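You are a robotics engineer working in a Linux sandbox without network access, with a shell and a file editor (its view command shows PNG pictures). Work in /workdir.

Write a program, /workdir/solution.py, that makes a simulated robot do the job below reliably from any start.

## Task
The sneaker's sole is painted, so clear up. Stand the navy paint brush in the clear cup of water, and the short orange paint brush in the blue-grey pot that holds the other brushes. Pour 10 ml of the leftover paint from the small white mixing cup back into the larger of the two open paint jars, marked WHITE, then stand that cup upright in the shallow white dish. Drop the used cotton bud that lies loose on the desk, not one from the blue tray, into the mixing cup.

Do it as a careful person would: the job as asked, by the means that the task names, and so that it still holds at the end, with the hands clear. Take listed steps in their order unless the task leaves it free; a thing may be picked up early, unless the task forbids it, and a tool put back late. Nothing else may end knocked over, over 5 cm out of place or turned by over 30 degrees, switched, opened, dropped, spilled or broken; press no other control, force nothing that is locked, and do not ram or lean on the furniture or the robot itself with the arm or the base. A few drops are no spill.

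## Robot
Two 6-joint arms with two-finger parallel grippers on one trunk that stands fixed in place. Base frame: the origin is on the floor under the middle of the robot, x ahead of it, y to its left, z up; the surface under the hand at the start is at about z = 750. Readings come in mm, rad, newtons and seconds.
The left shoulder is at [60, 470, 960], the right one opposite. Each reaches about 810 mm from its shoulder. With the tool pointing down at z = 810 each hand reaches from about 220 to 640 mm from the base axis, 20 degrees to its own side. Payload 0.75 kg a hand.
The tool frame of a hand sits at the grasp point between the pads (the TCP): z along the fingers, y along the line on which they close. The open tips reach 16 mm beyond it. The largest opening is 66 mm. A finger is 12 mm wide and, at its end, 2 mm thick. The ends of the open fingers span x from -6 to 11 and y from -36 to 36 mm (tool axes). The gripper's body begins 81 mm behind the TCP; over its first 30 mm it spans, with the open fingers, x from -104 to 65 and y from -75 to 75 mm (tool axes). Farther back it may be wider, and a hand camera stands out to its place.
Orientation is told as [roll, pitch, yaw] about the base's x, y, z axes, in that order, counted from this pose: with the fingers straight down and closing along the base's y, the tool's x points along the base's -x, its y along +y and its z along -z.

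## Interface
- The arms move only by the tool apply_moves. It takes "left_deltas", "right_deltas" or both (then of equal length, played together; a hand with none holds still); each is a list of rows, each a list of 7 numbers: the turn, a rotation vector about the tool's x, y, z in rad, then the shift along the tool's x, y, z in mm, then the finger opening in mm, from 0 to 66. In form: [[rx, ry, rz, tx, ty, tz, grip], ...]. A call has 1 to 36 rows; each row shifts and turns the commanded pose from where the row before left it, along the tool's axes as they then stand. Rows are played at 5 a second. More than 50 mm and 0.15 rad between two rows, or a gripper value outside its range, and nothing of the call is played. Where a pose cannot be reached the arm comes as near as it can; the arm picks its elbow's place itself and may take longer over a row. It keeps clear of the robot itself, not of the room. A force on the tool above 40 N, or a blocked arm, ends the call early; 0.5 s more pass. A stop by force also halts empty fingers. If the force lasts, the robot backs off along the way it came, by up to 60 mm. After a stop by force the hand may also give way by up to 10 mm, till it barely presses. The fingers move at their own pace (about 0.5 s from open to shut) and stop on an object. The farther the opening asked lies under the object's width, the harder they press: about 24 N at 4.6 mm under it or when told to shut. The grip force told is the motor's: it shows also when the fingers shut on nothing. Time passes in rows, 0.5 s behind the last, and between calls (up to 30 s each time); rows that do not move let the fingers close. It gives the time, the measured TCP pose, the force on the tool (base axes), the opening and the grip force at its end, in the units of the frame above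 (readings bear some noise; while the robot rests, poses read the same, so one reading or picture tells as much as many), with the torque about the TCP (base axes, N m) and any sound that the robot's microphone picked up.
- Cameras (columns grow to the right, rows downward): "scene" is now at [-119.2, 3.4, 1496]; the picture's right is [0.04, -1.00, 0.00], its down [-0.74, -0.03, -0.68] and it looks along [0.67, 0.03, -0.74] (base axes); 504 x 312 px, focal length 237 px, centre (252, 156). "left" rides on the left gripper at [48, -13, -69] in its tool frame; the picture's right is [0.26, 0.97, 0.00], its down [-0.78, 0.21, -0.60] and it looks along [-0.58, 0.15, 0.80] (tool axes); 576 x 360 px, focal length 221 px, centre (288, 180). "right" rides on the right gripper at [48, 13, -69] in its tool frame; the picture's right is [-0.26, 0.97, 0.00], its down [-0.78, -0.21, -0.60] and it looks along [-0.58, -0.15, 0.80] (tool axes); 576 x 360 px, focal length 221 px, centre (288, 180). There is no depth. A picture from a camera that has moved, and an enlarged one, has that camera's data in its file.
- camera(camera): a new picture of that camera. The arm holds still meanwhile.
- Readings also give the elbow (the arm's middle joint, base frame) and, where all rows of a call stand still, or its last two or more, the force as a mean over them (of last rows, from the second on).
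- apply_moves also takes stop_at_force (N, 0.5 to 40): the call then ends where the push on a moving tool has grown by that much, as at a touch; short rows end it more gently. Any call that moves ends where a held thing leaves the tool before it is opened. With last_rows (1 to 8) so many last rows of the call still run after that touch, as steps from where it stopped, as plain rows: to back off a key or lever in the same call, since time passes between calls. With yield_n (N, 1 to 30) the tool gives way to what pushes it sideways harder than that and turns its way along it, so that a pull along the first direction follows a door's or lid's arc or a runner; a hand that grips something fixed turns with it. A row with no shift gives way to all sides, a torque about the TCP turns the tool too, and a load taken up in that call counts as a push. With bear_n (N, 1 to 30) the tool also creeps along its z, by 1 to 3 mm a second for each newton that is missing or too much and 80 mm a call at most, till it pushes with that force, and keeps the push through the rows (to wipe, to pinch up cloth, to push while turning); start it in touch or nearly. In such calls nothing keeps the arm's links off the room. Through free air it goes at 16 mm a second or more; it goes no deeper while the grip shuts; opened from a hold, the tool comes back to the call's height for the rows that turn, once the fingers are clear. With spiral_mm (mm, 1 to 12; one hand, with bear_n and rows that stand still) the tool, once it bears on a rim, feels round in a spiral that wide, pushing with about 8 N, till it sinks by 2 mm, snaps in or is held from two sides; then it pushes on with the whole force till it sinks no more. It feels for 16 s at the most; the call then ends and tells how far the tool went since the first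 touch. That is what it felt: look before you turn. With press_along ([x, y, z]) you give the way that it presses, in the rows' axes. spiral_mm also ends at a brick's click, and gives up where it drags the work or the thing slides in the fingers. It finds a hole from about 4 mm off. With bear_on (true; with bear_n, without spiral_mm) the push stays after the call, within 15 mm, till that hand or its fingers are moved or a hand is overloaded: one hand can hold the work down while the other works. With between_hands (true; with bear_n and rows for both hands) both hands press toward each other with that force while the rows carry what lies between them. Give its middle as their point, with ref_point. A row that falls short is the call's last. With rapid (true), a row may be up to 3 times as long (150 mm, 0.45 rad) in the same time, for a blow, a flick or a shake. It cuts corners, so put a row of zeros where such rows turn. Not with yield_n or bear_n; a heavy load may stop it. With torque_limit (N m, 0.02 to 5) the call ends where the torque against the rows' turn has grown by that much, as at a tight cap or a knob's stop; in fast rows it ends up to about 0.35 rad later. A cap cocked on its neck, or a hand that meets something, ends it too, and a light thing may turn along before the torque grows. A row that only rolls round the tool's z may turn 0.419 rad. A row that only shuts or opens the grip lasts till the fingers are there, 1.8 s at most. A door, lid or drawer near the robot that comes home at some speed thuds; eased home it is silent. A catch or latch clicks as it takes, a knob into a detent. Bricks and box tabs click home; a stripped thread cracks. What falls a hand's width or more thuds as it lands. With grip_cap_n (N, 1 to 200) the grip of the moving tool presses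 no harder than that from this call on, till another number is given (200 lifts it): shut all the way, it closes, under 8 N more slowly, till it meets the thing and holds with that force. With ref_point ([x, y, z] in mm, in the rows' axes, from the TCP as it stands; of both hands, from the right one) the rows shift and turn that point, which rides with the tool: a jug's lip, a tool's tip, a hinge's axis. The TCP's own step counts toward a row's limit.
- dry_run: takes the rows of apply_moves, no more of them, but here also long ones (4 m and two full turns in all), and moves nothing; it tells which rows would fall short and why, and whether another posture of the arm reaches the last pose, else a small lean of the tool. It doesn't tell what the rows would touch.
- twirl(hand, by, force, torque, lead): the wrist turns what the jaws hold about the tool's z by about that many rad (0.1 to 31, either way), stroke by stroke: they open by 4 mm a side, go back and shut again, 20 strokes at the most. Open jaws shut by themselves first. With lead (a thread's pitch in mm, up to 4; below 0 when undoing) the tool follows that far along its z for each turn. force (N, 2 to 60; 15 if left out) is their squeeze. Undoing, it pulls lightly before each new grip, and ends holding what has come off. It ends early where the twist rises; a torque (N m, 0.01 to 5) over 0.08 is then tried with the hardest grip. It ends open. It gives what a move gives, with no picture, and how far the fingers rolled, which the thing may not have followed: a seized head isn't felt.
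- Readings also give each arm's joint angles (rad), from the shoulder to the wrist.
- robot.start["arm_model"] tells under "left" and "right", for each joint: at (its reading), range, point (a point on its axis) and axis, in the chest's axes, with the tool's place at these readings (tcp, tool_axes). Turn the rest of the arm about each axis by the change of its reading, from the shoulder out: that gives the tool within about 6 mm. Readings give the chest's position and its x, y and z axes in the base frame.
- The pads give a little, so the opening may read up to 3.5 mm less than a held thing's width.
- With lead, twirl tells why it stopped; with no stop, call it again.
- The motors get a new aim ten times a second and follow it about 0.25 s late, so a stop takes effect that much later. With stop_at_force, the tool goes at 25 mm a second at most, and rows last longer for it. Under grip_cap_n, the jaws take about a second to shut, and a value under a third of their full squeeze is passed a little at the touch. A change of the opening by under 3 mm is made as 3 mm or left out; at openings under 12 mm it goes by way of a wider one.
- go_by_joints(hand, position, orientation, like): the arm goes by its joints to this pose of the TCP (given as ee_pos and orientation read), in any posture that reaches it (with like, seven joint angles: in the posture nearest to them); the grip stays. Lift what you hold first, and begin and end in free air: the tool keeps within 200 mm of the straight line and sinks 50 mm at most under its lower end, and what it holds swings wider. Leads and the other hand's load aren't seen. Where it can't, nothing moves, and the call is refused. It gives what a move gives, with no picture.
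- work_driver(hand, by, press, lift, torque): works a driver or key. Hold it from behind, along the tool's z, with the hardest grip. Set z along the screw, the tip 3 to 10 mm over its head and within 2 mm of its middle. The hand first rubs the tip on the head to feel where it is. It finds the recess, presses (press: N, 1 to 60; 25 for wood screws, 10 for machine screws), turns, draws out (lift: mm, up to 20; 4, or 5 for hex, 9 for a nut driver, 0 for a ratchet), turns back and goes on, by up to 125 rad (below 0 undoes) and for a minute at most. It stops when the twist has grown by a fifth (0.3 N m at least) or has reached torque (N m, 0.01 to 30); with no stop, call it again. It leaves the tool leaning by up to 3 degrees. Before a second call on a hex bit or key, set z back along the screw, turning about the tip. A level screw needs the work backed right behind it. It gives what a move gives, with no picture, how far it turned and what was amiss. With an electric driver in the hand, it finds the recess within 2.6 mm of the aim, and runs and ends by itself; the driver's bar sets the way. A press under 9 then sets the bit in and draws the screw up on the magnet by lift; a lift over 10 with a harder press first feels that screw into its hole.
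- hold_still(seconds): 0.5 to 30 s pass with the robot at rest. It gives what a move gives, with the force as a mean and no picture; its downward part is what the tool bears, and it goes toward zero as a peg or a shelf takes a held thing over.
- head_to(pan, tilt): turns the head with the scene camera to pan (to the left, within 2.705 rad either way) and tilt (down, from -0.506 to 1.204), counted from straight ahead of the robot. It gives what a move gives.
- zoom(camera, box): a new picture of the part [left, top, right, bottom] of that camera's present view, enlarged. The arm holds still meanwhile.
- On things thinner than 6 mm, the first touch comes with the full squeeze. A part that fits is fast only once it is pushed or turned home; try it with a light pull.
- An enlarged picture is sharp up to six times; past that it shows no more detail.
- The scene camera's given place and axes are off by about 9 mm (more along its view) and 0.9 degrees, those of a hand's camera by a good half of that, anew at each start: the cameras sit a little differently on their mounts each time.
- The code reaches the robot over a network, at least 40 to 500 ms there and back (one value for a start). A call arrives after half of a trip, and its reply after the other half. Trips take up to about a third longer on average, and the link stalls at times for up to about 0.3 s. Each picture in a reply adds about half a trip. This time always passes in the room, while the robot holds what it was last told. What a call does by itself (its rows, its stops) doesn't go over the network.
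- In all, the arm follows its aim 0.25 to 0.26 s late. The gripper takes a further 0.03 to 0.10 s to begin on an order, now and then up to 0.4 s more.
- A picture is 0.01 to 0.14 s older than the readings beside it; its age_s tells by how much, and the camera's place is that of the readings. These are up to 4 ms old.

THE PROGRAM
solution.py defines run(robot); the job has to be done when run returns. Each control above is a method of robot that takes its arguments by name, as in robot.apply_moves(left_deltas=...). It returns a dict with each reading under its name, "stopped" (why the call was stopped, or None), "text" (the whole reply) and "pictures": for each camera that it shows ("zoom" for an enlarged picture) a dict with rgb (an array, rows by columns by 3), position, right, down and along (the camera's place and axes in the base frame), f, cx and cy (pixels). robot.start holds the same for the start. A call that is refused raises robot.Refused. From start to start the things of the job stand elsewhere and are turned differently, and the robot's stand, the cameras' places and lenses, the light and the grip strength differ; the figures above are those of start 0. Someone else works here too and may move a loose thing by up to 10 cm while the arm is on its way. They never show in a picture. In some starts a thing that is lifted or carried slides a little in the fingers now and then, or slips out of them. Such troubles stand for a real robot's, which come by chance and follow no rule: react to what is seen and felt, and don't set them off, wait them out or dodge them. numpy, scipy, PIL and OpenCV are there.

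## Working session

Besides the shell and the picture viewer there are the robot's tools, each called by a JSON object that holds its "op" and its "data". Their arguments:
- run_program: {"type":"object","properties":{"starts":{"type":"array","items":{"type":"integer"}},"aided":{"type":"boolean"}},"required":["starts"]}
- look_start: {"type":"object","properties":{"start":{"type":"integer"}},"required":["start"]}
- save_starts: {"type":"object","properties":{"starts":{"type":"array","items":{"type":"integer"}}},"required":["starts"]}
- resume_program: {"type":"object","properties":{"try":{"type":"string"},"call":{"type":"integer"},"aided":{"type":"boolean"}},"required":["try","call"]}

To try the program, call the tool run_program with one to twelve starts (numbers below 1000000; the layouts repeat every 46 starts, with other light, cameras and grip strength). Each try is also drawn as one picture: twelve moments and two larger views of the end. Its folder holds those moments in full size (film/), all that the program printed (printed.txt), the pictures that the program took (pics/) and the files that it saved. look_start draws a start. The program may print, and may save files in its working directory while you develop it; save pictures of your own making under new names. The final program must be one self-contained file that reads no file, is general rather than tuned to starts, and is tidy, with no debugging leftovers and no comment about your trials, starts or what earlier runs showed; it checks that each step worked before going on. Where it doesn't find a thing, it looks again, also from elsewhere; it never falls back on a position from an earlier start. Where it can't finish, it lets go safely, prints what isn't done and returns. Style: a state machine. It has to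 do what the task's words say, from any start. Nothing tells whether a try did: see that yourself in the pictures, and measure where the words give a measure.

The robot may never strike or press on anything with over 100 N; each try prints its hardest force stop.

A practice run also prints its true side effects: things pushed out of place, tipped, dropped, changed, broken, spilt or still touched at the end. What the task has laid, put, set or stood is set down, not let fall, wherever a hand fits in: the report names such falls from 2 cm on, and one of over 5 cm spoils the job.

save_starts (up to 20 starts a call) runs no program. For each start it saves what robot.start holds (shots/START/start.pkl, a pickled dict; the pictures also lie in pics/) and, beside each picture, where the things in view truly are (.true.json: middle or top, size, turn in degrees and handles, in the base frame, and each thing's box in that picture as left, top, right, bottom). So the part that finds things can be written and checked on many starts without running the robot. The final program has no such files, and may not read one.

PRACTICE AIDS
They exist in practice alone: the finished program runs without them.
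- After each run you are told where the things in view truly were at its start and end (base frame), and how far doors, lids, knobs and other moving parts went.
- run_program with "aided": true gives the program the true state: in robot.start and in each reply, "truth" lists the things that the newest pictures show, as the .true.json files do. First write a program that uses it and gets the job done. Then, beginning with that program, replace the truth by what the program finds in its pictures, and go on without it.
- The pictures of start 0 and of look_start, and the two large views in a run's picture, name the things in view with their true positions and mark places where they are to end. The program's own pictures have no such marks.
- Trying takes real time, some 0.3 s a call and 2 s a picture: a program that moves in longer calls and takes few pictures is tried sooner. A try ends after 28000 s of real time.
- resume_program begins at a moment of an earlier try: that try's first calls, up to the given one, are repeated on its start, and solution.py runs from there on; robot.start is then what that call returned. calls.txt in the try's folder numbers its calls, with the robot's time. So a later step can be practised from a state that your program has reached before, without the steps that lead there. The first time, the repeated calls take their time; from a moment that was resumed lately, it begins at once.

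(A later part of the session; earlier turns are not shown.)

View /workdir/tmp/a.png

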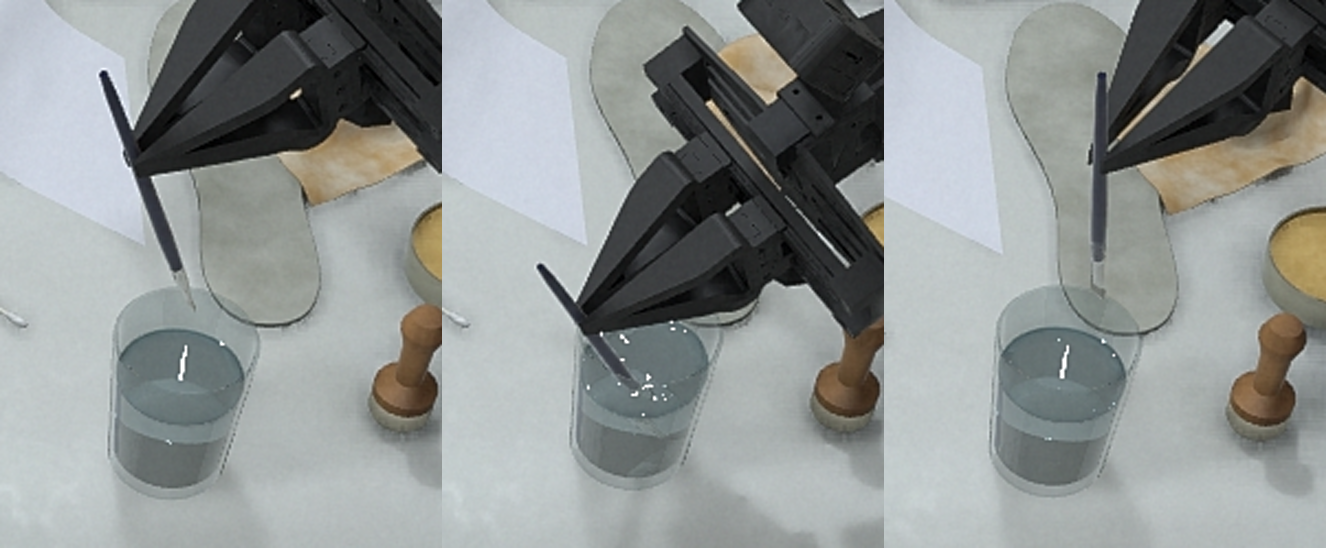

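```bash
cd /workdir && cat src/a_geom.py src/b_arm.py src/d_survey.py
```

```text
"""Clears up the painting desk: brushes away, 10 ml of paint back, cup into the dish, bud into the cup.

The arms' readings are some degrees off, so every picture also refines a model of the arms and
cameras (Survey), and every move is planned in that model.  Lengths are in mm, angles in rad.
"""
import copy
import heapq
import itertools
from dataclasses import dataclass
from functools import partial

import cv2
import numpy as np
from scipy.ndimage import binary_dilation, gaussian_filter1d, label, map_coordinates
from scipy.spatial.transform import Rotation

DEG = np.pi / 180
DESK = 750.0
AHEAD, UP = np.array([1.0, 0.0, 0.0]), np.array([0.0, 0.0, 1.0])
COMPASS = np.arange(0, 360, 15) * DEG
SIDE = {"left": 1.0, "right": -1.0}


class Trouble(Exception):
    """A step did not work out."""


class Missing(Trouble):
    """A thing is not to be had at the place where it was thought to be."""

    def __init__(self, thing, why="does not show"):
        super().__init__(f"the {thing.name} {why} where it was expected")
        self.thing = thing


# ---------------------------------------------------------------------------- geometry

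def unit(v):
    return v / np.linalg.norm(v, axis=-1, keepdims=True)


def heading(angle):
    """Level unit vector(s) at this angle from the base's x."""
    return np.stack([np.cos(angle), np.sin(angle), np.zeros_like(angle, float)], -1)


def bearing(vector):
    return np.arctan2(vector[..., 1], vector[..., 0])


def rot(vector):
    return Rotation.from_rotvec(vector).as_matrix()


def rotvec(matrix):
    return Rotation.from_matrix(matrix).as_rotvec()


def rot_z(angle):
    axes = np.zeros(np.shape(angle) + (3, 3))
    axes[..., 0, 0] = axes[..., 1, 1] = np.cos(angle)
    axes[..., 1, 0], axes[..., 0, 1], axes[..., 2, 2] = np.sin(angle), -np.sin(angle), 1
    return axes


def rot_y(angle):
    axes = np.zeros(np.shape(angle) + (3, 3))
    axes[..., 0, 0] = axes[..., 2, 2] = np.cos(angle)
    axes[..., 0, 2], axes[..., 2, 0], axes[..., 1, 1] = np.sin(angle), -np.sin(angle), 1
    return axes


def frame(axes, origin, own=(0, 0, 0)):
    """The pose(s) with these axes whose point `own` lies at `origin`."""
    origin = origin - (axes @ np.asarray(own, float)[..., None])[..., 0]
    pose = np.zeros(origin.shape[:-1] + (4, 4))
    pose[..., :3, :3], pose[..., :3, 3], pose[..., 3, 3] = axes, origin, 1
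    return pose


def place(pose, points):
    return np.asarray(points, float) @ pose[:3, :3].T + pose[:3, 3]


def shifted(pose, shift):
    return frame(pose[..., :3, :3], pose[..., :3, 3] + shift)


def combinations(*values):
    """One flat array for each list of values, which together hold every combination."""
    return [column.ravel() for column in np.meshgrid(*values, indexing="ij")]


def turned(pose, turn, pivot):
    return frame(rot(turn), pivot, pivot) @ pose


def gap(a, b):
    """Distance and angle between two poses."""
    return np.linalg.norm(a[:3, 3] - b[:3, 3]), np.linalg.norm(rotvec(a[:3, :3].T @ b[:3, :3]))


def between(a, b, shares):
    turn = rotvec(b[:3, :3] @ a[:3, :3].T)
    return [frame(rot(s * turn) @ a[:3, :3], a[:3, 3] + s * (b[:3, 3] - a[:3, 3])) for s in shares]


def tool_axes(yaw, tilt=0.0):
    """Fingers down, the camera on the side opposite to `yaw`; `tilt` lowers the camera's side."""
    return rot_z(yaw) @ rot_y(np.pi - tilt)


# ---------------------------------------------------------------------------- kinematics

UPPER_ARM = np.array([59.6, 0.0, 300.0])
FOREARM, WRIST_TO_TCP = 300.0, 199.8
JOINT_LOW = np.array([-2.0, -1.6, 0.5, -2.0, 0.3, -2.85])
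JOINT_HIGH = np.array([2.0, 1.2, 2.85, 2.0, 2.05, 2.85])


def shoulder(hand):
    return np.array([60.0, 470.0 * SIDE[hand], 960.0])


def chain(hand, q):
    """The tool's pose, each joint's axis and a point on that axis."""
    sign = -SIDE[hand]
    base = rot_z(sign * q[0])
    upper = base @ rot_y(q[1])
    fore = upper @ rot_y(q[2])
    rolled = fore @ rot_z(sign * q[3])
    bent = rolled @ rot_y(q[4])
    elbow = shoulder(hand) + upper @ UPPER_ARM
    wrist = elbow + FOREARM * fore[:, 2]
    axes = np.array([sign * UP, base[:, 1], base[:, 1], sign * fore[:, 2], rolled[:, 1], sign * bent[:, 2]])
    points = np.array([shoulder(hand), shoulder(hand), elbow, wrist, wrist, wrist])
    return frame(bent @ rot_z(sign * q[5]), wrist + WRIST_TO_TCP * bent[:, 2]), axes, points


def forward(hand, q):
    return chain(hand, q)[0]


def inverse(hand, pose):
    """Joint angles for the pose(s), elbow up; for one that is too far, the arm stretched toward it."""
    sign = -SIDE[hand]
    wrist = pose[..., :3, 3] - WRIST_TO_TCP * pose[..., :3, 2] - shoulder(hand)
    span, upper = np.linalg.norm(wrist, axis=-1), np.linalg.norm(UPPER_ARM)
    swing = bearing(wrist)
    slope = np.arccos(wrist[..., 2] / span)
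    at_shoulder = np.arccos(np.clip((upper ** 2 + span ** 2 - FOREARM ** 2) / (2 * upper * span), -1, 1))
    at_wrist = np.arccos(np.clip((FOREARM ** 2 + span ** 2 - upper ** 2) / (2 * FOREARM * span), -1, 1))
    lift = slope - at_shoulder - np.arctan2(UPPER_ARM[0], UPPER_ARM[2])
    rest = rot_y(-slope - at_wrist) @ rot_z(-swing) @ pose[..., :3, :3]
    roll, spin = np.arctan2(rest[..., 1, 2], rest[..., 0, 2]), np.arctan2(rest[..., 2, 1], -rest[..., 2, 0])
    bend = np.arccos(np.clip(rest[..., 2, 2], -1, 1))
    return np.stack([sign * swing, lift, slope + at_wrist - lift, sign * roll, bend, sign * spin], -1)


def joint_room(q):
    """How far the joints are from the ends of the range in use; below zero outside it."""
    return np.minimum(q - JOINT_LOW, JOINT_HIGH - q).min(-1)


# ---------------------------------------------------------------------------- motion

OPEN = 66.0
FOLDED = 2.2   # an elbow angle from which on the arm is so stiff that any touch shows as a force
FRICTION_LAG = DEG * np.array([[-0.25, -0.65, -0.45, -0.2, -0.2, -0.2],   # reading minus command, rising
                               [0.25, 1.5, 0.5, 0.2, 0.2, 0.2]])          # the same, falling
LEARNING = np.array([0.3, 0.8, 0.5, 0.3, 0.3, 0.3])                       # share of a new lag that is taken over


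class Arm:
    """Drives one arm to wanted joint readings, leading each joint by what its friction takes."""

    def __init__(self, robot, hand):
        self.robot, self.hand = robot, hand
        self.grip = OPEN
        self.lag = FRICTION_LAG.copy()
        self.falling = np.zeros(6, int)
        self.take(robot.start)
        self.aim = self.pose

    def take(self, reply):
        hand = self.hand
        axes = Rotation.from_euler("xyz", reply[hand + "_orientation"]).as_matrix() @ rot_y(np.pi)
        self.pose = frame(axes, reply[hand + "_ee_pos"])
        self.q = inverse(hand, self.pose)
        self.force = np.array(reply[hand + "_contact_force"])
        self.width = reply[hand + "_grip_width"]

    def rest(self, seconds=0.5):
        self.take(self.robot.hold_still(seconds=seconds))

    def go_afresh(self, pose):
        """Goes to a pose that is given outright, after which the commanded pose is known exactly."""
        angles = Rotation.from_matrix(pose[:3, :3] @ rot_y(np.pi)).as_euler("xyz")
        self.take(self.robot.go_by_joints(hand=self.hand, position=pose[:3, 3].tolist(), orientation=angles.tolist(),
                                          like=np.insert(inverse(self.hand, pose), 2, 0).tolist()))
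        self.aim = pose

    def send(self, rows, **options):
        reply = self.robot.apply_moves(**{self.hand + "_deltas": rows}, **options)
        self.take(reply)
        if reply["stopped"]:
            self.aim = self.pose
            raise Trouble(f"the {self.hand} arm was stopped: {reply['stopped']}")
        if "out of reach" in reply["text"]:
            self.go_afresh(self.pose)
            raise Trouble(f"the {self.hand} arm fell short of a pose")

    def play(self, aims, **options):
        """Sends the commanded poses as rows."""
        rows = []
        for aim in aims:
            distance, angle = gap(self.aim, aim)
            count = int(max(distance / 48, angle / 0.145)) + 1
            for pose in between(self.aim, aim, np.arange(1, count + 1) / count):
                step = np.linalg.inv(self.aim) @ pose
                rows.append([*map(float, rotvec(step[:3, :3])), *map(float, step[:3, 3]), float(self.grip)])
                self.aim = pose
        for first in range(0, len(rows), 36):
            self.send(rows[first:first + 36], **options)

    def follow(self, path, slack=0.25 * DEG):
        """Moves through the joint readings in `path`, a row for each; no joint turns back for less than `slack`."""
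        command, expected = inverse(self.hand, self.aim), self.q.copy()
        lag, joints, driven, aims = self.lag.copy(), np.arange(6), np.zeros(6, bool), []
        short = np.abs(np.array(path) - self.q).max(0) < 3 * DEG
        lag[self.falling[short], joints[short]] = self.trailing()[short]
        for q in path:
            falling = q < expected
            moves = np.abs(q - expected) > np.where(falling == self.falling, 0.1 * DEG, slack)
            self.falling[moves], expected[moves] = falling[moves], q[moves]
            command[moves] = (q - lag[self.falling, joints])[moves]
            driven |= moves
            aims.append(forward(self.hand, command))
        self.play(aims)
        self.lag[self.falling, joints] += driven * LEARNING * (self.trailing() - self.lag[self.falling, joints])

    def trailing(self):
        """Each joint's reading less its command, as far as friction and weight can account for it."""
        usual = FRICTION_LAG[self.falling, range(6)]
        return np.clip(self.q - inverse(self.hand, self.aim), usual - 1.5 * DEG, usual + 1.5 * DEG)

    def settle(self, q, within):
        for _ in range(3):
            distance, angle = gap(self.pose, forward(self.hand, q))
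            if distance < within and angle < within * 0.5 * DEG:
                return
            self.follow([q])

    def set_grip(self, opening, **options):
        self.grip = opening
        self.play([self.aim] * 3, **options)

    def touch_down(self):
        """Sinks in small steps till the desk holds the hand up, then takes the pressure off without lifting."""
        friction, pressed = max(self.force[2], 4), 0.0
        for _ in range(14):
            height = self.pose[2, 3]
            self.play([shifted(self.aim, -2 * UP)])
            sunk = height - self.pose[2, 3]
            pressed = max(pressed + 2 - sunk, 0)
            if pressed > 6.5 and self.force[2] < friction + 2 and self.q[2] > FOLDED:
                self.aim = shifted(self.aim, pressed * UP)   # the robot has kept its command clear of its own body
                break
            if sunk < 0.5 and (self.force[2] > friction + 4.5 or pressed > 6.5):
                return self.play([shifted(self.aim, pressed * UP)])
        raise Trouble(f"the {self.hand} hand does not meet the desk")

    def pinch(self):
        """Shuts the fingers on a stick on the desk: gently at first, and easing off for as long as their tips drag."""
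        height = self.pose[2, 3]
        self.set_grip(0, grip_cap_n=6)
        for _ in range(4):
            if self.width < 9 or self.pose[2, 3] > height + 0.6:
                break
            self.play([shifted(self.aim, 1.2 * UP)] * 3)
        self.set_grip(0, grip_cap_n=200)


def paced(hand, path, step):
    """Resamples a joint path into rows of at most `step` mm that start and end gently."""
    path = np.array(path)
    poses = [forward(hand, q) for q in path]
    lengths = [max(d, 300 * a, 1e-6) for d, a in itertools.starmap(gap, itertools.pairwise(poses))]
    reach = np.r_[0, np.cumsum(lengths)]
    count = int(reach[-1] / step) + (3 if reach[-1] > step / 2 else 1)
    speed = np.minimum(1, np.minimum(np.arange(1, count + 1), np.arange(count, 0, -1)) / 2.5)
    stops = np.cumsum(speed) / speed.sum() * reach[-1]
    return np.stack([np.interp(stops, reach, joint) for joint in path.T], 1)


# ---------------------------------------------------------------------------- self-calibration

POSTURE_SIGMA = DEG * np.array([0.15, 0.25, 0.25, 0.25, 0.25, 0.25])   # by which the joints' errors vary with posture
TIP = np.array([8.3, 33.3, 16.0])                                      # an open fingertip's corner in the tool frame


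def camera_mount(hand):
    """Where a hand's camera should sit in the tool frame."""
    side = SIDE[hand]
    right, along = unit(np.array([0.2563 * side, 0.9666, 0])), unit(np.array([-0.5769, 0.1529 * side, 0.8024]))
    return frame(np.column_stack([right, np.cross(along, right), along]), [47.8, -12.6 * side, -69.0])


def finger_corners(opening, side):
    """Corners of a convex body round the end of one finger, in the tool frame."""
    inner = opening / 2
    return np.array([[x * half, side * (inner + y * thick), z]
                     for z, half, thick in ((16, 7, 2), (-20, 18, 22), (-55, 24, 45)) for x in (-1, 1) for y in (0, 1)])


@dataclass
class Shot:
    """What the pictures from one posture of an arm, or from the head, showed."""
    hand: str
    told: np.ndarray     # the arm's joint readings, or the head camera's given pose
    slots: np.ndarray    # the unknowns that the camera's pose depends on
    traces: list         # of (slots of a thing's state, Trace)


class Survey:
    """Least-squares estimate of the joints' and cameras' errors and of where the things are."""

    def __init__(self):
        self.x, self.guess, self.sigma = np.zeros(0), np.zeros(0), np.zeros(0)
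        self.shots, self.marks, self.tips = [], {}, {}
        self.head = self.unknowns([0.6 * DEG] * 3 + [6, 6, 8])
        self.joints = {hand: self.unknowns([3 * DEG] * 6) for hand in SIDE}
        self.mounts = {hand: self.unknowns([0.35 * DEG] * 3 + [3.5, 3.5, 7]) for hand in SIDE}
        self.latest = {hand: self.unknowns([1e-6] * 6) for hand in SIDE}

    def fork(self):
        """A copy on which to try further shots."""
        other = copy.copy(self)
        other.x, other.shots, other.latest = self.x.copy(), list(self.shots), dict(self.latest)
        return other

    def unknowns(self, sigmas, guess=0.0):
        values = guess + np.zeros(len(sigmas))
        self.x, self.guess, self.sigma = np.r_[self.x, values], np.r_[self.guess, values], np.r_[self.sigma, sigmas]
        return np.arange(len(self.x) - len(sigmas), len(self.x))

    def mark(self, thing, state):
        """Enters a thing at a new place; what was seen of it at its old place stays valid."""
        self.marks[thing] = self.unknowns([30, 30, 0.3 if isinstance(thing, Stick) else 1e-6], state)

    def state(self, thing):
        return self.x[self.marks[thing]]

    def spot(self, thing, height=0.0):
        return np.r_[self.state(thing)[:2], DESK + height]

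    def around(self, thing, view):
        """A picture posed in a thing's own frame."""
        return view.posed(np.linalg.inv(lying_at(self.state(thing))) @ view.pose)

    def offsets(self, hand):
        """True joint angles less their readings, as near the posture of the last picture."""
        return self.x[self.joints[hand]] + self.x[self.latest[hand]]

    def mount(self, hand):
        error = self.x[self.mounts[hand]]
        return camera_mount(hand) @ frame(rot(error[:3]), error[3:])

    def new_shot(self, hand, told):
        if hand in SIDE:
            self.latest[hand] = self.unknowns(POSTURE_SIGMA)
            slots = np.r_[self.joints[hand], self.latest[hand], self.mounts[hand]]
        else:
            slots = self.head
        self.shots.append(Shot(hand, told, slots, []))
        return self.shots[-1]

    def camera(self, shot):
        """A shot's camera pose, and the twist (turn, shift) that each of its unknowns causes."""
        values = self.x[shot.slots]
        if shot.hand in SIDE:
            tool, axes, points = chain(shot.hand, shot.told + values[:6] + values[6:12])
            pose, twists = tool @ self.mount(shot.hand), [np.hstack([axes, np.cross(points, axes)])] * 2
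        else:
            pose, twists = shot.told @ frame(rot(values[:3]), values[3:]), []
        return pose, np.vstack([*twists, own_twists(pose)])

    def equations(self):
        """Yields slots, Jacobian, residuals and their covariance for each observation."""
        for shot in self.shots:
            pose, twists = self.camera(shot)
            for slots, seen in shot.traces:
                lying = lying_at(self.x[slots])
                points = place(lying, seen.points)
                errors, pull, depth = line_errors(pose, points, seen.normals, seen.offsets)
                jacobian = np.column_stack([-np.hstack([np.cross(points, pull), pull]) @ twists.T, pull[:, :2],
                                            np.cross(points - lying[:3, 3], pull)[:, 2]])
                shared = np.column_stack([np.ones(len(errors)), seen.normals]) * np.hypot(0.25 / depth, 0.5e-3)[:, None]
                yield (np.r_[shot.slots, slots], jacobian, errors,
                       np.diag(seen.sigmas ** 2 + errors ** 2 / 4) + shared @ shared.T)
        for hand, seen in self.tips.items():
            pose = self.mount(hand)
            errors, pull, _ = line_errors(pose, seen.points, seen.normals, seen.offsets)
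            jacobian = -np.hstack([np.cross(seen.points, pull), pull]) @ own_twists(pose).T
            yield self.mounts[hand], jacobian, errors, np.diag(seen.sigmas ** 2 + errors ** 2 / 4)

    def solve(self, rounds=3):
        for _ in range(rounds):
            matrix, slope = np.diag(self.sigma ** -2), (self.x - self.guess) / self.sigma ** 2
            for slots, jacobian, errors, covariance in self.equations():
                weighted = np.linalg.solve(covariance, jacobian).T
                matrix[np.ix_(slots, slots)] += weighted @ jacobian
                slope[slots] += weighted @ errors
            scale = self.sigma
            self.x = self.x - scale * np.linalg.solve(matrix * np.outer(scale, scale), slope * scale)

    def take_tips(self, hand, views):
        """Measures the open fingertips, the only part that stays dark in all of these pictures."""
        brightest = np.max([view.rgb for view in views], (0, 3)).astype(np.float32)
        view = views[0].posed(camera_mount(hand))
        corners, offsets = np.array([[TIP[0], -TIP[1], TIP[2]], TIP]), []
        for corner in corners:
            expected, ahead = view.project([corner, corner + UP])[0]
            pixels = expected + np.stack(np.meshgrid(*[np.arange(-36, 36, 0.25)] * 2), -1)
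            values = sample(brightest, pixels)
            dark, bright = np.percentile(values, [3, 70])
            parts = label(values < 0.75 * dark + 0.25 * bright)[0]
            finger = binary_dilation(parts == np.bincount(parts[parts > 0]).argmax(), iterations=8)
            inside = pixels[finger & (values < 0.55 * dark + 0.45 * bright)]
            offsets.extend((inside[np.argmax(inside @ (ahead - expected))] - view.centre) / view.f)
        self.tips[hand] = Trace(np.repeat(corners, 2, 0), np.tile(np.eye(2), (2, 1)), np.array(offsets),
                                np.full(4, 1.0 / view.f), 1.0, 1.0, 0.0)

    def align(self, shot, view, span):
        """Turns the posture of a shot about the TCP, by up to `span`, till the things' edges fit."""
        outlines = [(lying_at(self.state(thing)), *thing.outline()[:2]) for thing in self.landmarks()]
        points = np.vstack([place(pose, own) for pose, own, _ in outlines])
        ahead = np.vstack([place(pose, own + 0.2 * np.cross(UP, across)) for pose, own, across in outlines])
        pixels, depth = view.project(points)
        near = (np.abs(pixels - view.centre) < view.centre + span * view.f * 2).all(1) & (depth > 30) & (depth < 650)
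        if near.sum() < 20:
            return
        points, tangents = points[near], (view.project(ahead[near])[0] - pixels[near]) @ [1, 1j]
        wanted = -np.conj(tangents / np.abs(tangents)) ** 2
        field = edge_field(view.log.min(2), 0.06) * view.clear
        tool = view.pose @ np.linalg.inv(self.mount(shot.hand))

        def fit(changes, image):
            """Scores rows of turn and shift, both scaled to about a pixel."""
            axes = rot(changes[:, :3] / 300 @ tool[:3, :3].T)
            moved = (points - tool[:3, 3] - changes[:, None, 3:]) @ axes + tool[:3, 3]
            votes = sample(image, view.project(moved)[0], mode="constant") * wanted
            return votes.real.sum(1) - 3 * (changes[:, :3] ** 2).sum(1) / (300 * span) ** 2 \
                - (changes[:, 3:] ** 2).sum(1) * (0.5 / (100 * span)) ** 2

        reach = np.arange(-int(300 * span / 4), int(300 * span / 4) + 1) * 4.0
        trials = np.column_stack(combinations(reach, reach, reach[len(reach) // 2 % 2::2], 0, 0, 0))
        change = best_climb(fit, trials, [blurred(field, blur) for blur in (2, 2, 1)], (3, 1.5, 0.7), 9)[1]
        better = shifted(turned(tool, tool[:3, :3] @ change[:3] / 300, tool[:3, 3]), change[3:])
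        self.x[shot.slots[6:12]] = inverse(shot.hand, better) - shot.told - self.x[shot.slots[:6]]

    def landmarks(self):
        return [thing for thing in self.marks if thing is not BUD]

    def absorb(self, shot, views, things, reach=4.0, target=None):
        """Traces these things, where they are near and seen from above, and refits; tells how well each showed.

        The `target` is sought farther off, and gets a new place if it has been nudged.
        """
        for reach in (reach, 2.5):
            pose, best = self.camera(shot)[0], {}
            for view, thing in itertools.product(views, [thing for thing in self.marks if thing in (*things, target)]):
                view.pose, sight = pose, pose[:3, 3] - self.spot(thing, thing.level)
                if thing is target or np.linalg.norm(sight) < min(3 * view.f, sight[2] / np.sin(22 * DEG)):
                    seen = trace(view, thing, lying_at(self.state(thing)), reach * (2 if thing is target else 1))
                    if thing not in best or seen.quality * seen.shown > best[thing].quality * best[thing].shown:
                        best[thing] = seen
            if target and best[target].clear and best[target].shift > 6:
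                self.mark(target, self.state(target))
            shot.traces = [(self.marks[thing], seen) for thing, seen in best.items() if seen.clear]
            self.solve()
        for view in views:
            view.pose = self.camera(shot)[0]
        return best


def own_twists(pose):
    """Twists of turns about, then shifts along, a pose's own axes."""
    axes = pose[:3, :3].T
    return np.block([[axes, np.cross(pose[:3, 3], axes)], [np.zeros((3, 3)), axes]])


def line_errors(camera, points, normals, offsets):
    """How far points project from their lines in the picture, the gradient of that, and their depth."""
    local = (points - camera[:3, 3]) @ camera[:3, :3]
    across = (normals * local[:, :2]).sum(1) / local[:, 2]
    pull = np.column_stack([normals, -across]) / local[:, 2:]
    return across - offsets, pull @ camera[:3, :3].T, local[:, 2]
```

```bash
cd /workdir && cat src/c_vision.py
```

```text
# ---------------------------------------------------------------------------- the things

@dataclass(frozen=True)
class Round:
    """A thing that is known by a level circle: a bright rim `band` wide, or a dark disc if that is 0."""
    name: str
    radius: float
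    level: float
    band: float
    colour: str
    girth: float
    height: float
    bore: tuple = ()   # heights and inner radii, from the floor to the rim

    def inner_radius(self, height):
        return np.interp(height, *zip(*self.bore))

    def volume(self, low, high):
        """The ml that fit in between two heights."""
        return np.pi * (self.inner_radius(np.linspace(low, high, 20)) ** 2).mean() * (high - low) / 1000

    def outline(self):
        """Points on the circle, the direction across it and the width of the band there."""
        across = heading(np.arange(32) * np.pi / 16)
        return self.radius * across + self.level * UP, across, np.full(32, self.band)


@dataclass(frozen=True)
class Stick:
    """A long thing lying along its own x, known by its shaft from `tail` to `neck`."""
    name: str
    length: float
    tail: float
    neck: float
    thick: float
    colour: str

    @property
    def level(self):
        return self.thick / 2

    def axis(self, along):
        return np.multiply.outer(along, AHEAD) + self.level * UP

    def widths(self, along):
        if self.colour == "white":
            return np.where(np.abs(along) > 25, self.thick, 2.6)
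        share = (along - self.tail) / (self.neck - self.tail)
        return np.interp(share, [0, 0.4, 0.75, 1], [3.6, 6.0, self.thick, 6.0])

    def outline(self):
        """Points along the shaft and, unless it is as pale as the desk, at its ends, where the band's width is 0."""
        along, ends = np.linspace(self.tail + 5, self.neck - 5, 24), 4 * (self.colour != "white")
        points = self.axis(np.r_[along, [self.tail] * ends, [self.neck] * ends]) - 0.5 * UP
        across = np.array([[0.0, 1, 0]] * 24 + [[-1, 0, 0]] * ends + [[1, 0, 0]] * ends)
        return points, across, np.r_[self.widths(along), np.zeros(2 * ends)]


CUP = Round("mixing cup", 26.3, 45.3, 1.4, "white", 27, 45.3, ((2, 19.6), (21.3, 21.7), (45.3, 25.7)))
JAR = Round("white paint jar", 18.75, 42.3, 1.8, "white", 21, 42.3, ((31.3, 19.9), (31.7, 18.3), (42.3, 18.1)))
DISH = Round("white dish", 34.8, 29, 2.2, "white", 36, 29, ((7.5, 20), (29, 33.7)))
CUP_IN_DISH = Round("cup in the dish", 26.3, 52.8, 1.4, "white", 36, 52.8, ((9.5, 19.6), (28.8, 21.7), (52.8, 25.7)))
GLASS = Round("cup of water", 30.2, 59, 0, "water", 34, 85, ((5, 26), (85, 32.3)))
POT = Round("brush pot", 33.5, 100, 0, "slate", 38, 100, ((5, 31), (100, 33.5)))
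CAPS = [Round(colour + " jar", 21.0, 44.2, 0, colour, 22, 45) for colour in ("yellow", "red", "green")]
NAVY = Stick("navy brush", 200, -100, 57.5, 7, "navy")
ORANGE = Stick("orange brush", 150, -75, 32.5, 7, "orange")
OTHER_BRUSH = Stick("brush in the pot", 190, -95, 45, 7, "warm")
BUD = Stick("cotton bud", 72, -35.5, 35.5, 5, "white")

HAS_COLOUR = {  # tests on the logarithm of red, green and blue against the desk's
    "white": lambda r, g, b: (g > -0.6) & (abs(r - g) < 0.07) & (abs(b - g) < 0.14),
    "water": lambda r, g, b: (-1.0 < g) & (g < -0.15) & (0.04 < g - r) & (g - r < 0.4) & (abs(b - g) < 0.12),
    "slate": lambda r, g, b: (g < -0.9) & (-0.1 < b - r) & (b - r < 0.7),
    "yellow": lambda r, g, b: (g > -0.6) & (g - b > 0.6),
    "red": lambda r, g, b: (r - g > 0.6) & (abs(g - b) < 0.4),
    "green": lambda r, g, b: (g - r > 0.35) & (g > b),
    "navy": lambda r, g, b: (g < -0.15) & (b > g),
    "orange": lambda r, g, b: (r > -1.1) & (0.35 < r - g) & (r - g < 0.55) & (g - b > 0.5),   # not shaded yellow
    "warm": lambda r, g, b: r - b > 0.4,
}
CHANNEL = {  # weights of those logarithms under which a shaft or rim stands out, or a disc is dark
    "white": (0.33, 0.34, 0.33), "water": (0.6, 0.4, 0), "slate": (0.2, 0.4, 0.4), "yellow": (0, 0, 1),
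    "red": (0, 0.5, 0.5), "green": (1, 0, 0), "navy": (-0.5, -0.5, 0), "orange": (0.5, 0, -1),
    "warm": (1, 0, -1),
}


def clear_contrast(thing):
    """The step in its channel that counts as a clear edge of this thing."""
    return {"white": 0.035, "water": 0.05}.get(thing.colour, 0.15)


# ---------------------------------------------------------------------------- pictures

class View:
    """A picture with its camera's pose (right, down, along) and a mask of what is not hidden."""

    def __init__(self, picture):
        self.rgb = np.asarray(picture["rgb"])
        self.f, self.centre = picture["f"], np.array([picture["cx"], picture["cy"]], float)
        self.pose = frame(np.column_stack([picture[k] for k in ("right", "down", "along")]), picture["position"])
        self.log = np.log(self.rgb.astype(np.float32) + 10)
        self.clear = np.ones(self.rgb.shape[:2], np.uint8)

    def posed(self, pose):
        """The same picture with the camera's pose given in another frame."""
        other = copy.copy(self)
        other.pose = pose
        return other

    def project(self, points):
        """Pixel and depth of points in the base frame."""
        local = (np.asarray(points, float) - self.pose[:3, 3]) @ self.pose[:3, :3]
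        depth = np.maximum(local[..., 2], 1.0)
        return self.centre + self.f * local[..., :2] / depth[..., None], depth

    def hide(self, points, margin):
        """Masks the convex body with these corners."""
        pixels, depth = self.project(points)
        polygon = cv2.convexHull(np.clip(pixels[depth > 1], -2e4, 2e4).astype(np.int32))
        if polygon is not None:
            cv2.fillConvexPoly(self.clear, polygon, 0)
            cv2.polylines(self.clear, [polygon], True, 0, int(2 * margin * self.f / depth.max()) + 1)

    def sees(self, points):
        pixels, depth = self.project(points)
        return (sample(self.clear, pixels, order=0, mode="constant") > 0) & (depth > 1)

    def colour(self, points):
        pixels = self.project(points)[0]
        return np.array([np.median(sample(self.log[..., k], pixels)) for k in range(3)])

    def channel(self, colour):
        return self.log @ np.float32(CHANNEL[colour])

    def flatten(self, image, grid):
        """The picture as it lies on a grid's plane, and where it is known."""
        to_camera = np.linalg.inv(self.pose) @ grid.to_base
        lens = np.array([[self.f, 0, self.centre[0] - 0.5], [0, self.f, self.centre[1] - 0.5], [0, 0, 1]])
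        warp, flags = lens @ to_camera[:3], cv2.INTER_LINEAR | cv2.WARP_INVERSE_MAP
        flat = cv2.warpPerspective(image, warp, grid.size, flags=flags, borderMode=cv2.BORDER_REPLICATE)
        known = cv2.warpPerspective(self.clear, warp, grid.size, flags=cv2.WARP_INVERSE_MAP) > 0
        columns, rows = np.arange(grid.size[0]), np.arange(grid.size[1])[:, None]
        return flat, known & (warp[2, 0] * columns + warp[2, 1] * rows + warp[2, 2] > 1)

    def desk_colour(self, area):
        flat, known = self.flatten(self.log, Grid(area.middle, DESK, area.half, 4))
        colours = flat[known] if known.sum() > 20 else self.log.reshape(-1, 3)
        order = np.argsort(colours.min(1))
        return np.median(colours[order[len(order) // 2:len(order) * 5 // 6]], 0)


class Grid:
    """Pixels `step` mm apart on a level plane; the columns run along `yaw`."""

    def __init__(self, middle, z, half, step, yaw=0.0):
        self.size = tuple(2 * int(h / step) + 1 for h in half)
        axes = rot_z(yaw)[:, :2] * step
        corner = np.r_[middle[:2], z] - axes @ (np.array(self.size) // 2)
        self.to_base = np.vstack([np.column_stack([axes, corner]), [0, 0, 1]])

    def point(self, row, column):
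        return (np.stack([column, row, np.ones_like(row)], -1) @ self.to_base.T)[..., :3]


@dataclass
class Area:
    middle: np.ndarray
    half: tuple

    def corners(self, height):
        ways = np.column_stack(combinations((1, -1), (1, -1), (0, 1)))
        return np.r_[self.middle[:2], DESK] + ways * [*self.half, height]

    def holds(self, points):
        return (np.abs(points[..., :2] - self.middle[:2]) <= self.half).all(-1)


WORK_AREA = Area(np.array([430.0, -20.0]), (235, 540))


def sample(image, pixels, order=1, mode="nearest"):
    return map_coordinates(image, [pixels[..., 1] - 0.5, pixels[..., 0] - 0.5], order=order, mode=mode)


def edge_field(image, contrast):
    """Edges as complex numbers: twice the gradient's angle, and a length that levels off at 1."""
    smooth = cv2.GaussianBlur(image, (0, 0), 0.7)
    slope = np.atleast_3d(cv2.Sobel(smooth, cv2.CV_32F, 1, 0) + 1j * cv2.Sobel(smooth, cv2.CV_32F, 0, 1)) / 8
    return (slope ** 2).mean(2) / ((np.abs(slope) ** 2).mean(2) + (contrast / 2) ** 2)


def blurred(field, blur):
    return cv2.GaussianBlur(field.real, (0, 0), blur) + 1j * cv2.GaussianBlur(field.imag, (0, 0), blur)


def edge_votes(field, pixels, ahead):
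    """How well the edges at these pixels run toward the pixels `ahead`, from -1 to 1."""
    way = (ahead - pixels) @ [1, 1j] + 1e-9
    return -(sample(field, pixels, mode="constant") * np.conj(way) / way).real


CLIMB_STEPS = np.array([np.zeros(6)] + [sign * row for sign in (1, -1) for row in [
    *np.eye(6), *(np.eye(6)[i] + way * np.eye(6)[j] for i in range(3) for j in range(3, 6) for way in (1, -1))]])


def best_climb(score, trials, fields, strides, apart):
    """The best score and change (turn, shift) that is reached uphill from the best few trials, field by field."""
    scores = np.concatenate([score(part, fields[0]) for part in np.array_split(trials, len(trials) // 500 + 1)])
    starts, results = [], []
    for trial in trials[np.argsort(-scores)[:200]]:
        if len(starts) < 6 and all(np.abs(trial - other).max() > apart for other in starts):
            starts.append(trial)
    for change in starts:
        for field, stride in zip(fields, strides):
            for _ in range(15):
                values = score(change + stride * CLIMB_STEPS, field)
                change = change + stride * CLIMB_STEPS[values.argmax()]
                if values.argmax() == 0:
                    break
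        results.append((values.max(), change))
    return max(results, key=lambda result: result[0])


def peaks(score, count, spacing):
    """Row and column of the best local maxima."""
    rows, columns = np.nonzero(score >= np.maximum(cv2.dilate(score, np.ones((spacing, spacing))), 1e-3))
    best = np.argsort(-score[rows, columns])[:count]
    return list(zip(rows[best], columns[best]))


def lying_at(state):
    """The frame(s) of a thing that is at x, y and turned by yaw."""
    return frame(rot_z(state[..., 2]), state * [1, 1, 0] + DESK * UP)


@dataclass
class Trace:
    """Where a picture shows a thing's outline: for each point found, a line through the picture."""
    points: np.ndarray    # in the thing's own frame
    normals: np.ndarray   # across the outline in the picture
    offsets: np.ndarray   # of that line from the picture's centre, in focal lengths
    sigmas: np.ndarray
    shown: float          # share of the outline that is in view
    quality: float        # how clearly that share shows, 0 to 1
    shift: float          # mm between the outline and where it was expected

    @property
    def clear(self):
        return self.quality > 0.7 and self.shown > 0.3

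    @property
    def missing(self):
        return self.quality < 0.7 and self.shown > 0.3


def trace(view, thing, pose, reach):
    """Follows a thing's outline in the picture, up to `reach` mm from where `pose` puts it."""
    own, across, widths = thing.outline()
    shown = view.sees(place(pose, own))
    if isinstance(thing, Round) and thing in CAPS:   # only against the desk is a cap's edge clear
        shown &= (across @ pose[:3, :3].T) @ unit(pose[:3, 3] + thing.level * UP - view.pose[:3, 3]) > -0.05
    if shown.sum() < 8:
        return Trace(own[:0], np.zeros((0, 2)), np.zeros(0), np.zeros(0), shown.mean(), 0.0, 0.0)
    own, across, widths = own[shown], across[shown], widths[shown]
    points = place(pose, own)
    pixels, depth = view.project(points)
    scale = view.f / depth
    tangents = unit(view.project(place(pose, own + 0.2 * np.cross(UP, across)))[0] - pixels)
    outward = view.project(place(pose, own + across))[0] - pixels
    normals = tangents[:, ::-1] * [1, -1]
    normals *= np.sign((normals * outward).sum(1))[:, None]
    is_stick = isinstance(thing, Stick)
    per_mm = (normals * outward).sum(1)
    half = np.maximum(0.9, widths / 2 * (scale if is_stick else per_mm))
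    pitch = max(0.5, np.median(scale) * np.clip(reach / 25, 1 / 6, 1 / 3))
    farthest = int(reach * np.median(scale) / pitch)
    steps = np.arange(-farthest - farthest // 3 - 5, farthest + farthest // 3 + 6) * pitch
    spread = np.where(widths > 0, 1.0, 0.3 if is_stick else 1.0) * np.maximum(scale, 1)
    image = view.channel(thing.colour)

    def slopes(aside):
        spots = pixels[:, None] + (steps + aside[:, None])[..., None] * normals[:, None]
        profile = np.mean([sample(image, spots + (k * spread[:, None] * tangents)[:, None])
                           for k in (-1.4, -0.7, 0, 0.7, 1.4)], 0)
        return 3 * gaussian_filter1d(profile, 1.5, order=1, mode="nearest")

    rising, falling = slopes(-half * (widths > 0)), -slopes(half * (widths > 0))
    band = rising + falling
    if not is_stick:   # a rim that is wide enough to show both edges may be darker than what lies beside it
        either = np.maximum(rising, -0.6 * rising) + np.maximum(falling, -0.6 * falling)
        band = np.where(half[:, None] > 1.2, either, band)
    response = np.where((widths > 0)[:, None], band / 2, falling if is_stick else rising) / clear_contrast(thing)
    clarity = np.tanh(cv2.dilate(response, np.ones((1, 3))).clip(0))
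    bulge = own[:, 0] * (normals @ normals[0]) * (widths > 0) if is_stick else np.ones(len(own))
    whole, third = np.arange(-farthest, farthest + 1), np.arange(-(farthest // 3), farthest // 3 + 1)
    shifts = np.column_stack(combinations(whole, whole, third))   # in the picture, and a turn or a change of size
    lengths = np.linalg.norm(shifts * [1, 1, 3], axis=1)
    shifts, lengths = shifts[lengths <= farthest], lengths[lengths <= farthest]
    bins = np.rint(shifts @ np.vstack([normals.T, bulge / (np.abs(bulge).max() + 1e-9)])).astype(int) + len(steps) // 2
    rows = np.arange(len(own))
    scores = (clarity + 0.3 * np.tanh(response / 2))[rows, bins].mean(1) - 1e-3 * lengths
    if is_stick:   # seen aslant, a ferrule's far end comes near enough to pass for the handle's
        scores[(np.abs(steps[bins]) > reach * per_mm + 2)[:, widths == 0].any(1)] = -np.inf
    best = scores.argmax()
    window = bins[best][:, None] + np.arange(-3, 4)
    top = window[rows, response[rows[:, None], window].argmax(1)]
    before, peak, after = (response[rows, top + k] for k in (-1, 0, 1))
    good = (peak > 0.4) & (peak >= before) & (peak >= after)
    moved = steps[top] + pitch * (before - after) / np.minimum(2 * (before - 2 * peak + after), -1e-9)
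    offsets = (((pixels - view.centre) * normals).sum(1) + moved) / view.f
    sigmas = np.hypot(0.5 / view.f, 0.4 / depth) * np.where(is_stick & (widths == 0), 2.5, 1)
    return Trace(own[good], normals[good], offsets[good], sigmas[good], shown.mean(),
                 clarity[rows, bins[best]].mean(), lengths[best] * pitch / np.median(scale))


def find_round(view, thing, area):
    """Places that show this round thing's circle and colour."""
    grid = Grid(area.middle, DESK + thing.level, np.add(area.half, thing.radius), 1.0)
    flat, known = view.flatten(view.log, grid)
    field = edge_field(flat @ np.float32(CHANNEL[thing.colour]), clear_contrast(thing)) * known
    span = np.arange(-int(thing.radius) - 3, int(thing.radius) + 4)
    spots = span + 1j * span[:, None]
    ring = np.exp(-0.5 * (np.abs(spots) - thing.radius) ** 2)
    ring = ring / ring.sum() * np.exp(2j * np.angle(spots))
    score = sum(cv2.filter2D(np.float32(part(field)), -1, np.float32(part(ring)), borderType=cv2.BORDER_CONSTANT)
                for part in (np.real, np.imag))
    desk, inside = view.desk_colour(area), spots[np.abs(spots) < 0.8 * thing.radius]
    found = []
    for row, column in peaks(score, 25, 9):
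        middle = grid.point(row, column)
        if area.holds(middle):
            rows = np.clip(row + inside.imag.astype(int), 0, flat.shape[0] - 1)
            columns = np.clip(column + inside.real.astype(int), 0, flat.shape[1] - 1)
            disc = flat[rows, columns][known[rows, columns]]
            if len(disc) > len(inside) / 2 and HAS_COLOUR[thing.colour](*(np.median(disc, 0) - desk)):
                found.append((score[row, column], np.r_[middle[:2], 0.0]))
    if thing is JAR:   # its lid shows the same ring, but no wall under it
        edges = blurred(edge_field(view.log, 0.06), 1)
        for index, (score, state) in enumerate(found):
            around = heading(bearing(view.pose[:2, 3] - state[:2]) + np.linspace(-1.3, 1.3, 16))
            foot = place(lying_at(state), 20.5 * np.stack([around, around + 0.01 * np.cross(UP, around)]))
            found[index] = (score + edge_votes(edges, *view.project(foot)[0]).mean(), state)
    return sorted(found, key=lambda candidate: -candidate[0])


def find_lines(area, level, step, turn, reach, rate):
    """The best lines in an area, as (score, state); `rate(grid)` scores those along a grid's rows."""
    found = []
    for yaw in np.arange(0, np.pi, turn):
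        grid = Grid(area.middle, DESK + level, np.abs(rot_z(yaw)[:2, :2]) @ area.half + reach, step, yaw)
        score = rate(grid)
        found += [(score[peak], np.r_[grid.point(*peak)[:2], yaw]) for peak in peaks(score, 6, 15)]
    apart = []
    for score, state in sorted(found, key=lambda candidate: -candidate[0]):
        if area.holds(state) and all(np.linalg.norm(state[:2] - other[:2]) > 30 for _, other in apart):
            apart.append((score, state))
    return apart


def beside(image, rows, columns=0):
    """The image moved by so many rows and columns, one way and the other."""
    return [np.roll(image, (way * rows, way * columns), (0, 1)) for way in (1, -1)]


def ridges(image, rows, slack=0.0):
    """How much brighter each pixel is than both of those so many rows away."""
    above, below = (image - other for other in beside(image, rows))
    return np.minimum((above + below) / 2, 3 * np.minimum(above, below) + slack)


def find_bud(view, area):
    """Places on the bare desk, within the work area, that show a fine line with a bright bulb at each end."""
    tint = view.log - view.desk_colour(area)
    image = np.dstack([view.channel("white"), np.float32((np.ptp(tint, axis=2) < 0.25) & (tint.min(2) > -0.8))])

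    def rate(grid):
        flat, known = view.flatten(image, grid)
        gray = cv2.GaussianBlur(flat[..., 0], (0, 0), 2.5, sigmaY=0.5)
        bright = cv2.dilate(np.tanh(ridges(gray, 4, 0.03) / 0.1), np.ones((3, 1)))
        fine = cv2.dilate(np.tanh((2 * gray - sum(beside(gray, 2))) / 0.12), np.ones((3, 1)))
        line, bare = cv2.blur(fine, (65, 1)), cv2.blur(flat[..., 1] * known, (81, 13))
        around = np.maximum(*beside(cv2.blur(fine, (15, 1)), 0, 47)) + np.maximum(*beside(line, 10))
        return ((np.minimum(*beside(bright, 0, 29)) + line) / 2 - 0.35 * around) * np.clip(4 * bare - 3, 0, 1)

    return [(score, state) for score, state in find_lines(area, BUD.level, 1.0, 4 * DEG, 55, rate)
            if score > 0.5 and WORK_AREA.holds(state)]


def find_brush(view, thing, area):
    """Places that show a handle of this brush's colour; those off the bare desk count for less."""
    image = view.channel(thing.colour)
    if thing is NAVY:   # closes the gloss along the handle
        image = cv2.morphologyEx(image, cv2.MORPH_CLOSE, np.ones((3, 3)))

    def rate(grid):
        flat, known = view.flatten(image, grid)
        ridge = ridges(cv2.GaussianBlur(flat, (0, 0), 2.5, sigmaY=0.6), 4)
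        return cv2.blur(np.clip(ridge / 0.5, -0.3, 1) * known, (int((thing.neck - thing.tail) / 1.5), 1))

    found, desk = [], view.desk_colour(area)
    for score, line in find_lines(area, thing.level, 1.5, 2 * DEG, thing.length / 2, rate)[:8]:
        state = brush_state(view, image, thing, line)
        handle, aside = place(lying_at(state), thing.outline()[0]), 9 * heading(state[2] + np.pi / 2)
        handle = handle[view.sees(handle)]
        if len(handle):
            own, *flanks = (view.colour(handle + way * aside) - desk for way in (0, 1, -1))
            if HAS_COLOUR["navy" if thing is NAVY else "warm"](*own):
                bare = np.min(flanks) > -0.8 and np.ptp(flanks, axis=1).max() < 0.3
                found.append((score * (1 if bare else 0.5), state))
    return sorted(found, key=lambda candidate: -candidate[0])[:2]


def brush_state(view, image, thing, line):
    """Finds from its taper and its ferrule which way round a brush lies on this line, from its handle's ends where."""
    strip, known = view.flatten(np.dstack([image, view.channel("white")]),
                                Grid(line, DESK + thing.level, (170, 8), 0.5, line[2]))
    (flat, gray), (ground, light) = strip.transpose(2, 0, 1), np.minimum(strip[0], strip[-1]).T
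    depth = np.median((flat - ground).max(0)[260:420])
    widths = 0.5 * np.clip(2 * (flat - ground) / max(depth, 0.1) - 0.5, 0, 1).sum(0)
    dark = np.tanh((light - gray.min(0)) / 0.3)
    usable = known.all(0) & (np.maximum(flat[0], flat[-1]) < np.median(ground) + depth / 2) \
        & (light > np.percentile(light, 75) - 0.8)
    way, shift = combinations((1, -1), np.arange(-80.0, 81))
    own = way[:, None] * (np.linspace(-170, 170, len(widths)) - shift[:, None])
    errors = np.select([np.abs(own) > thing.length / 2, own < thing.neck],
                       [widths + dark, np.abs(widths - thing.widths(own))], np.abs(widths - 2) / 2 + 2 * (1 - dark))
    rough = np.argmin(errors @ usable)
    ends = np.exp(-((own - thing.tail) / 3) ** 2) - np.exp(-((own - thing.neck) / 3) ** 2)
    near = (way == way[rough]) & (np.abs(shift - shift[rough]) <= 25)
    best = np.argmax(np.where(near, way * (ends @ (np.gradient(widths) * usable)), -np.inf))
    return np.r_[line[:2] + shift[best] * heading(line[2])[:2], line[2] + (way[best] < 0) * np.pi]


def find(view, thing, area):
    """Places in the area where the picture may show the thing, as (score, state), best first."""
    if thing is BUD:
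        return find_bud(view, area)
    return (find_round if isinstance(thing, Round) else find_brush)(view, thing, area)
```

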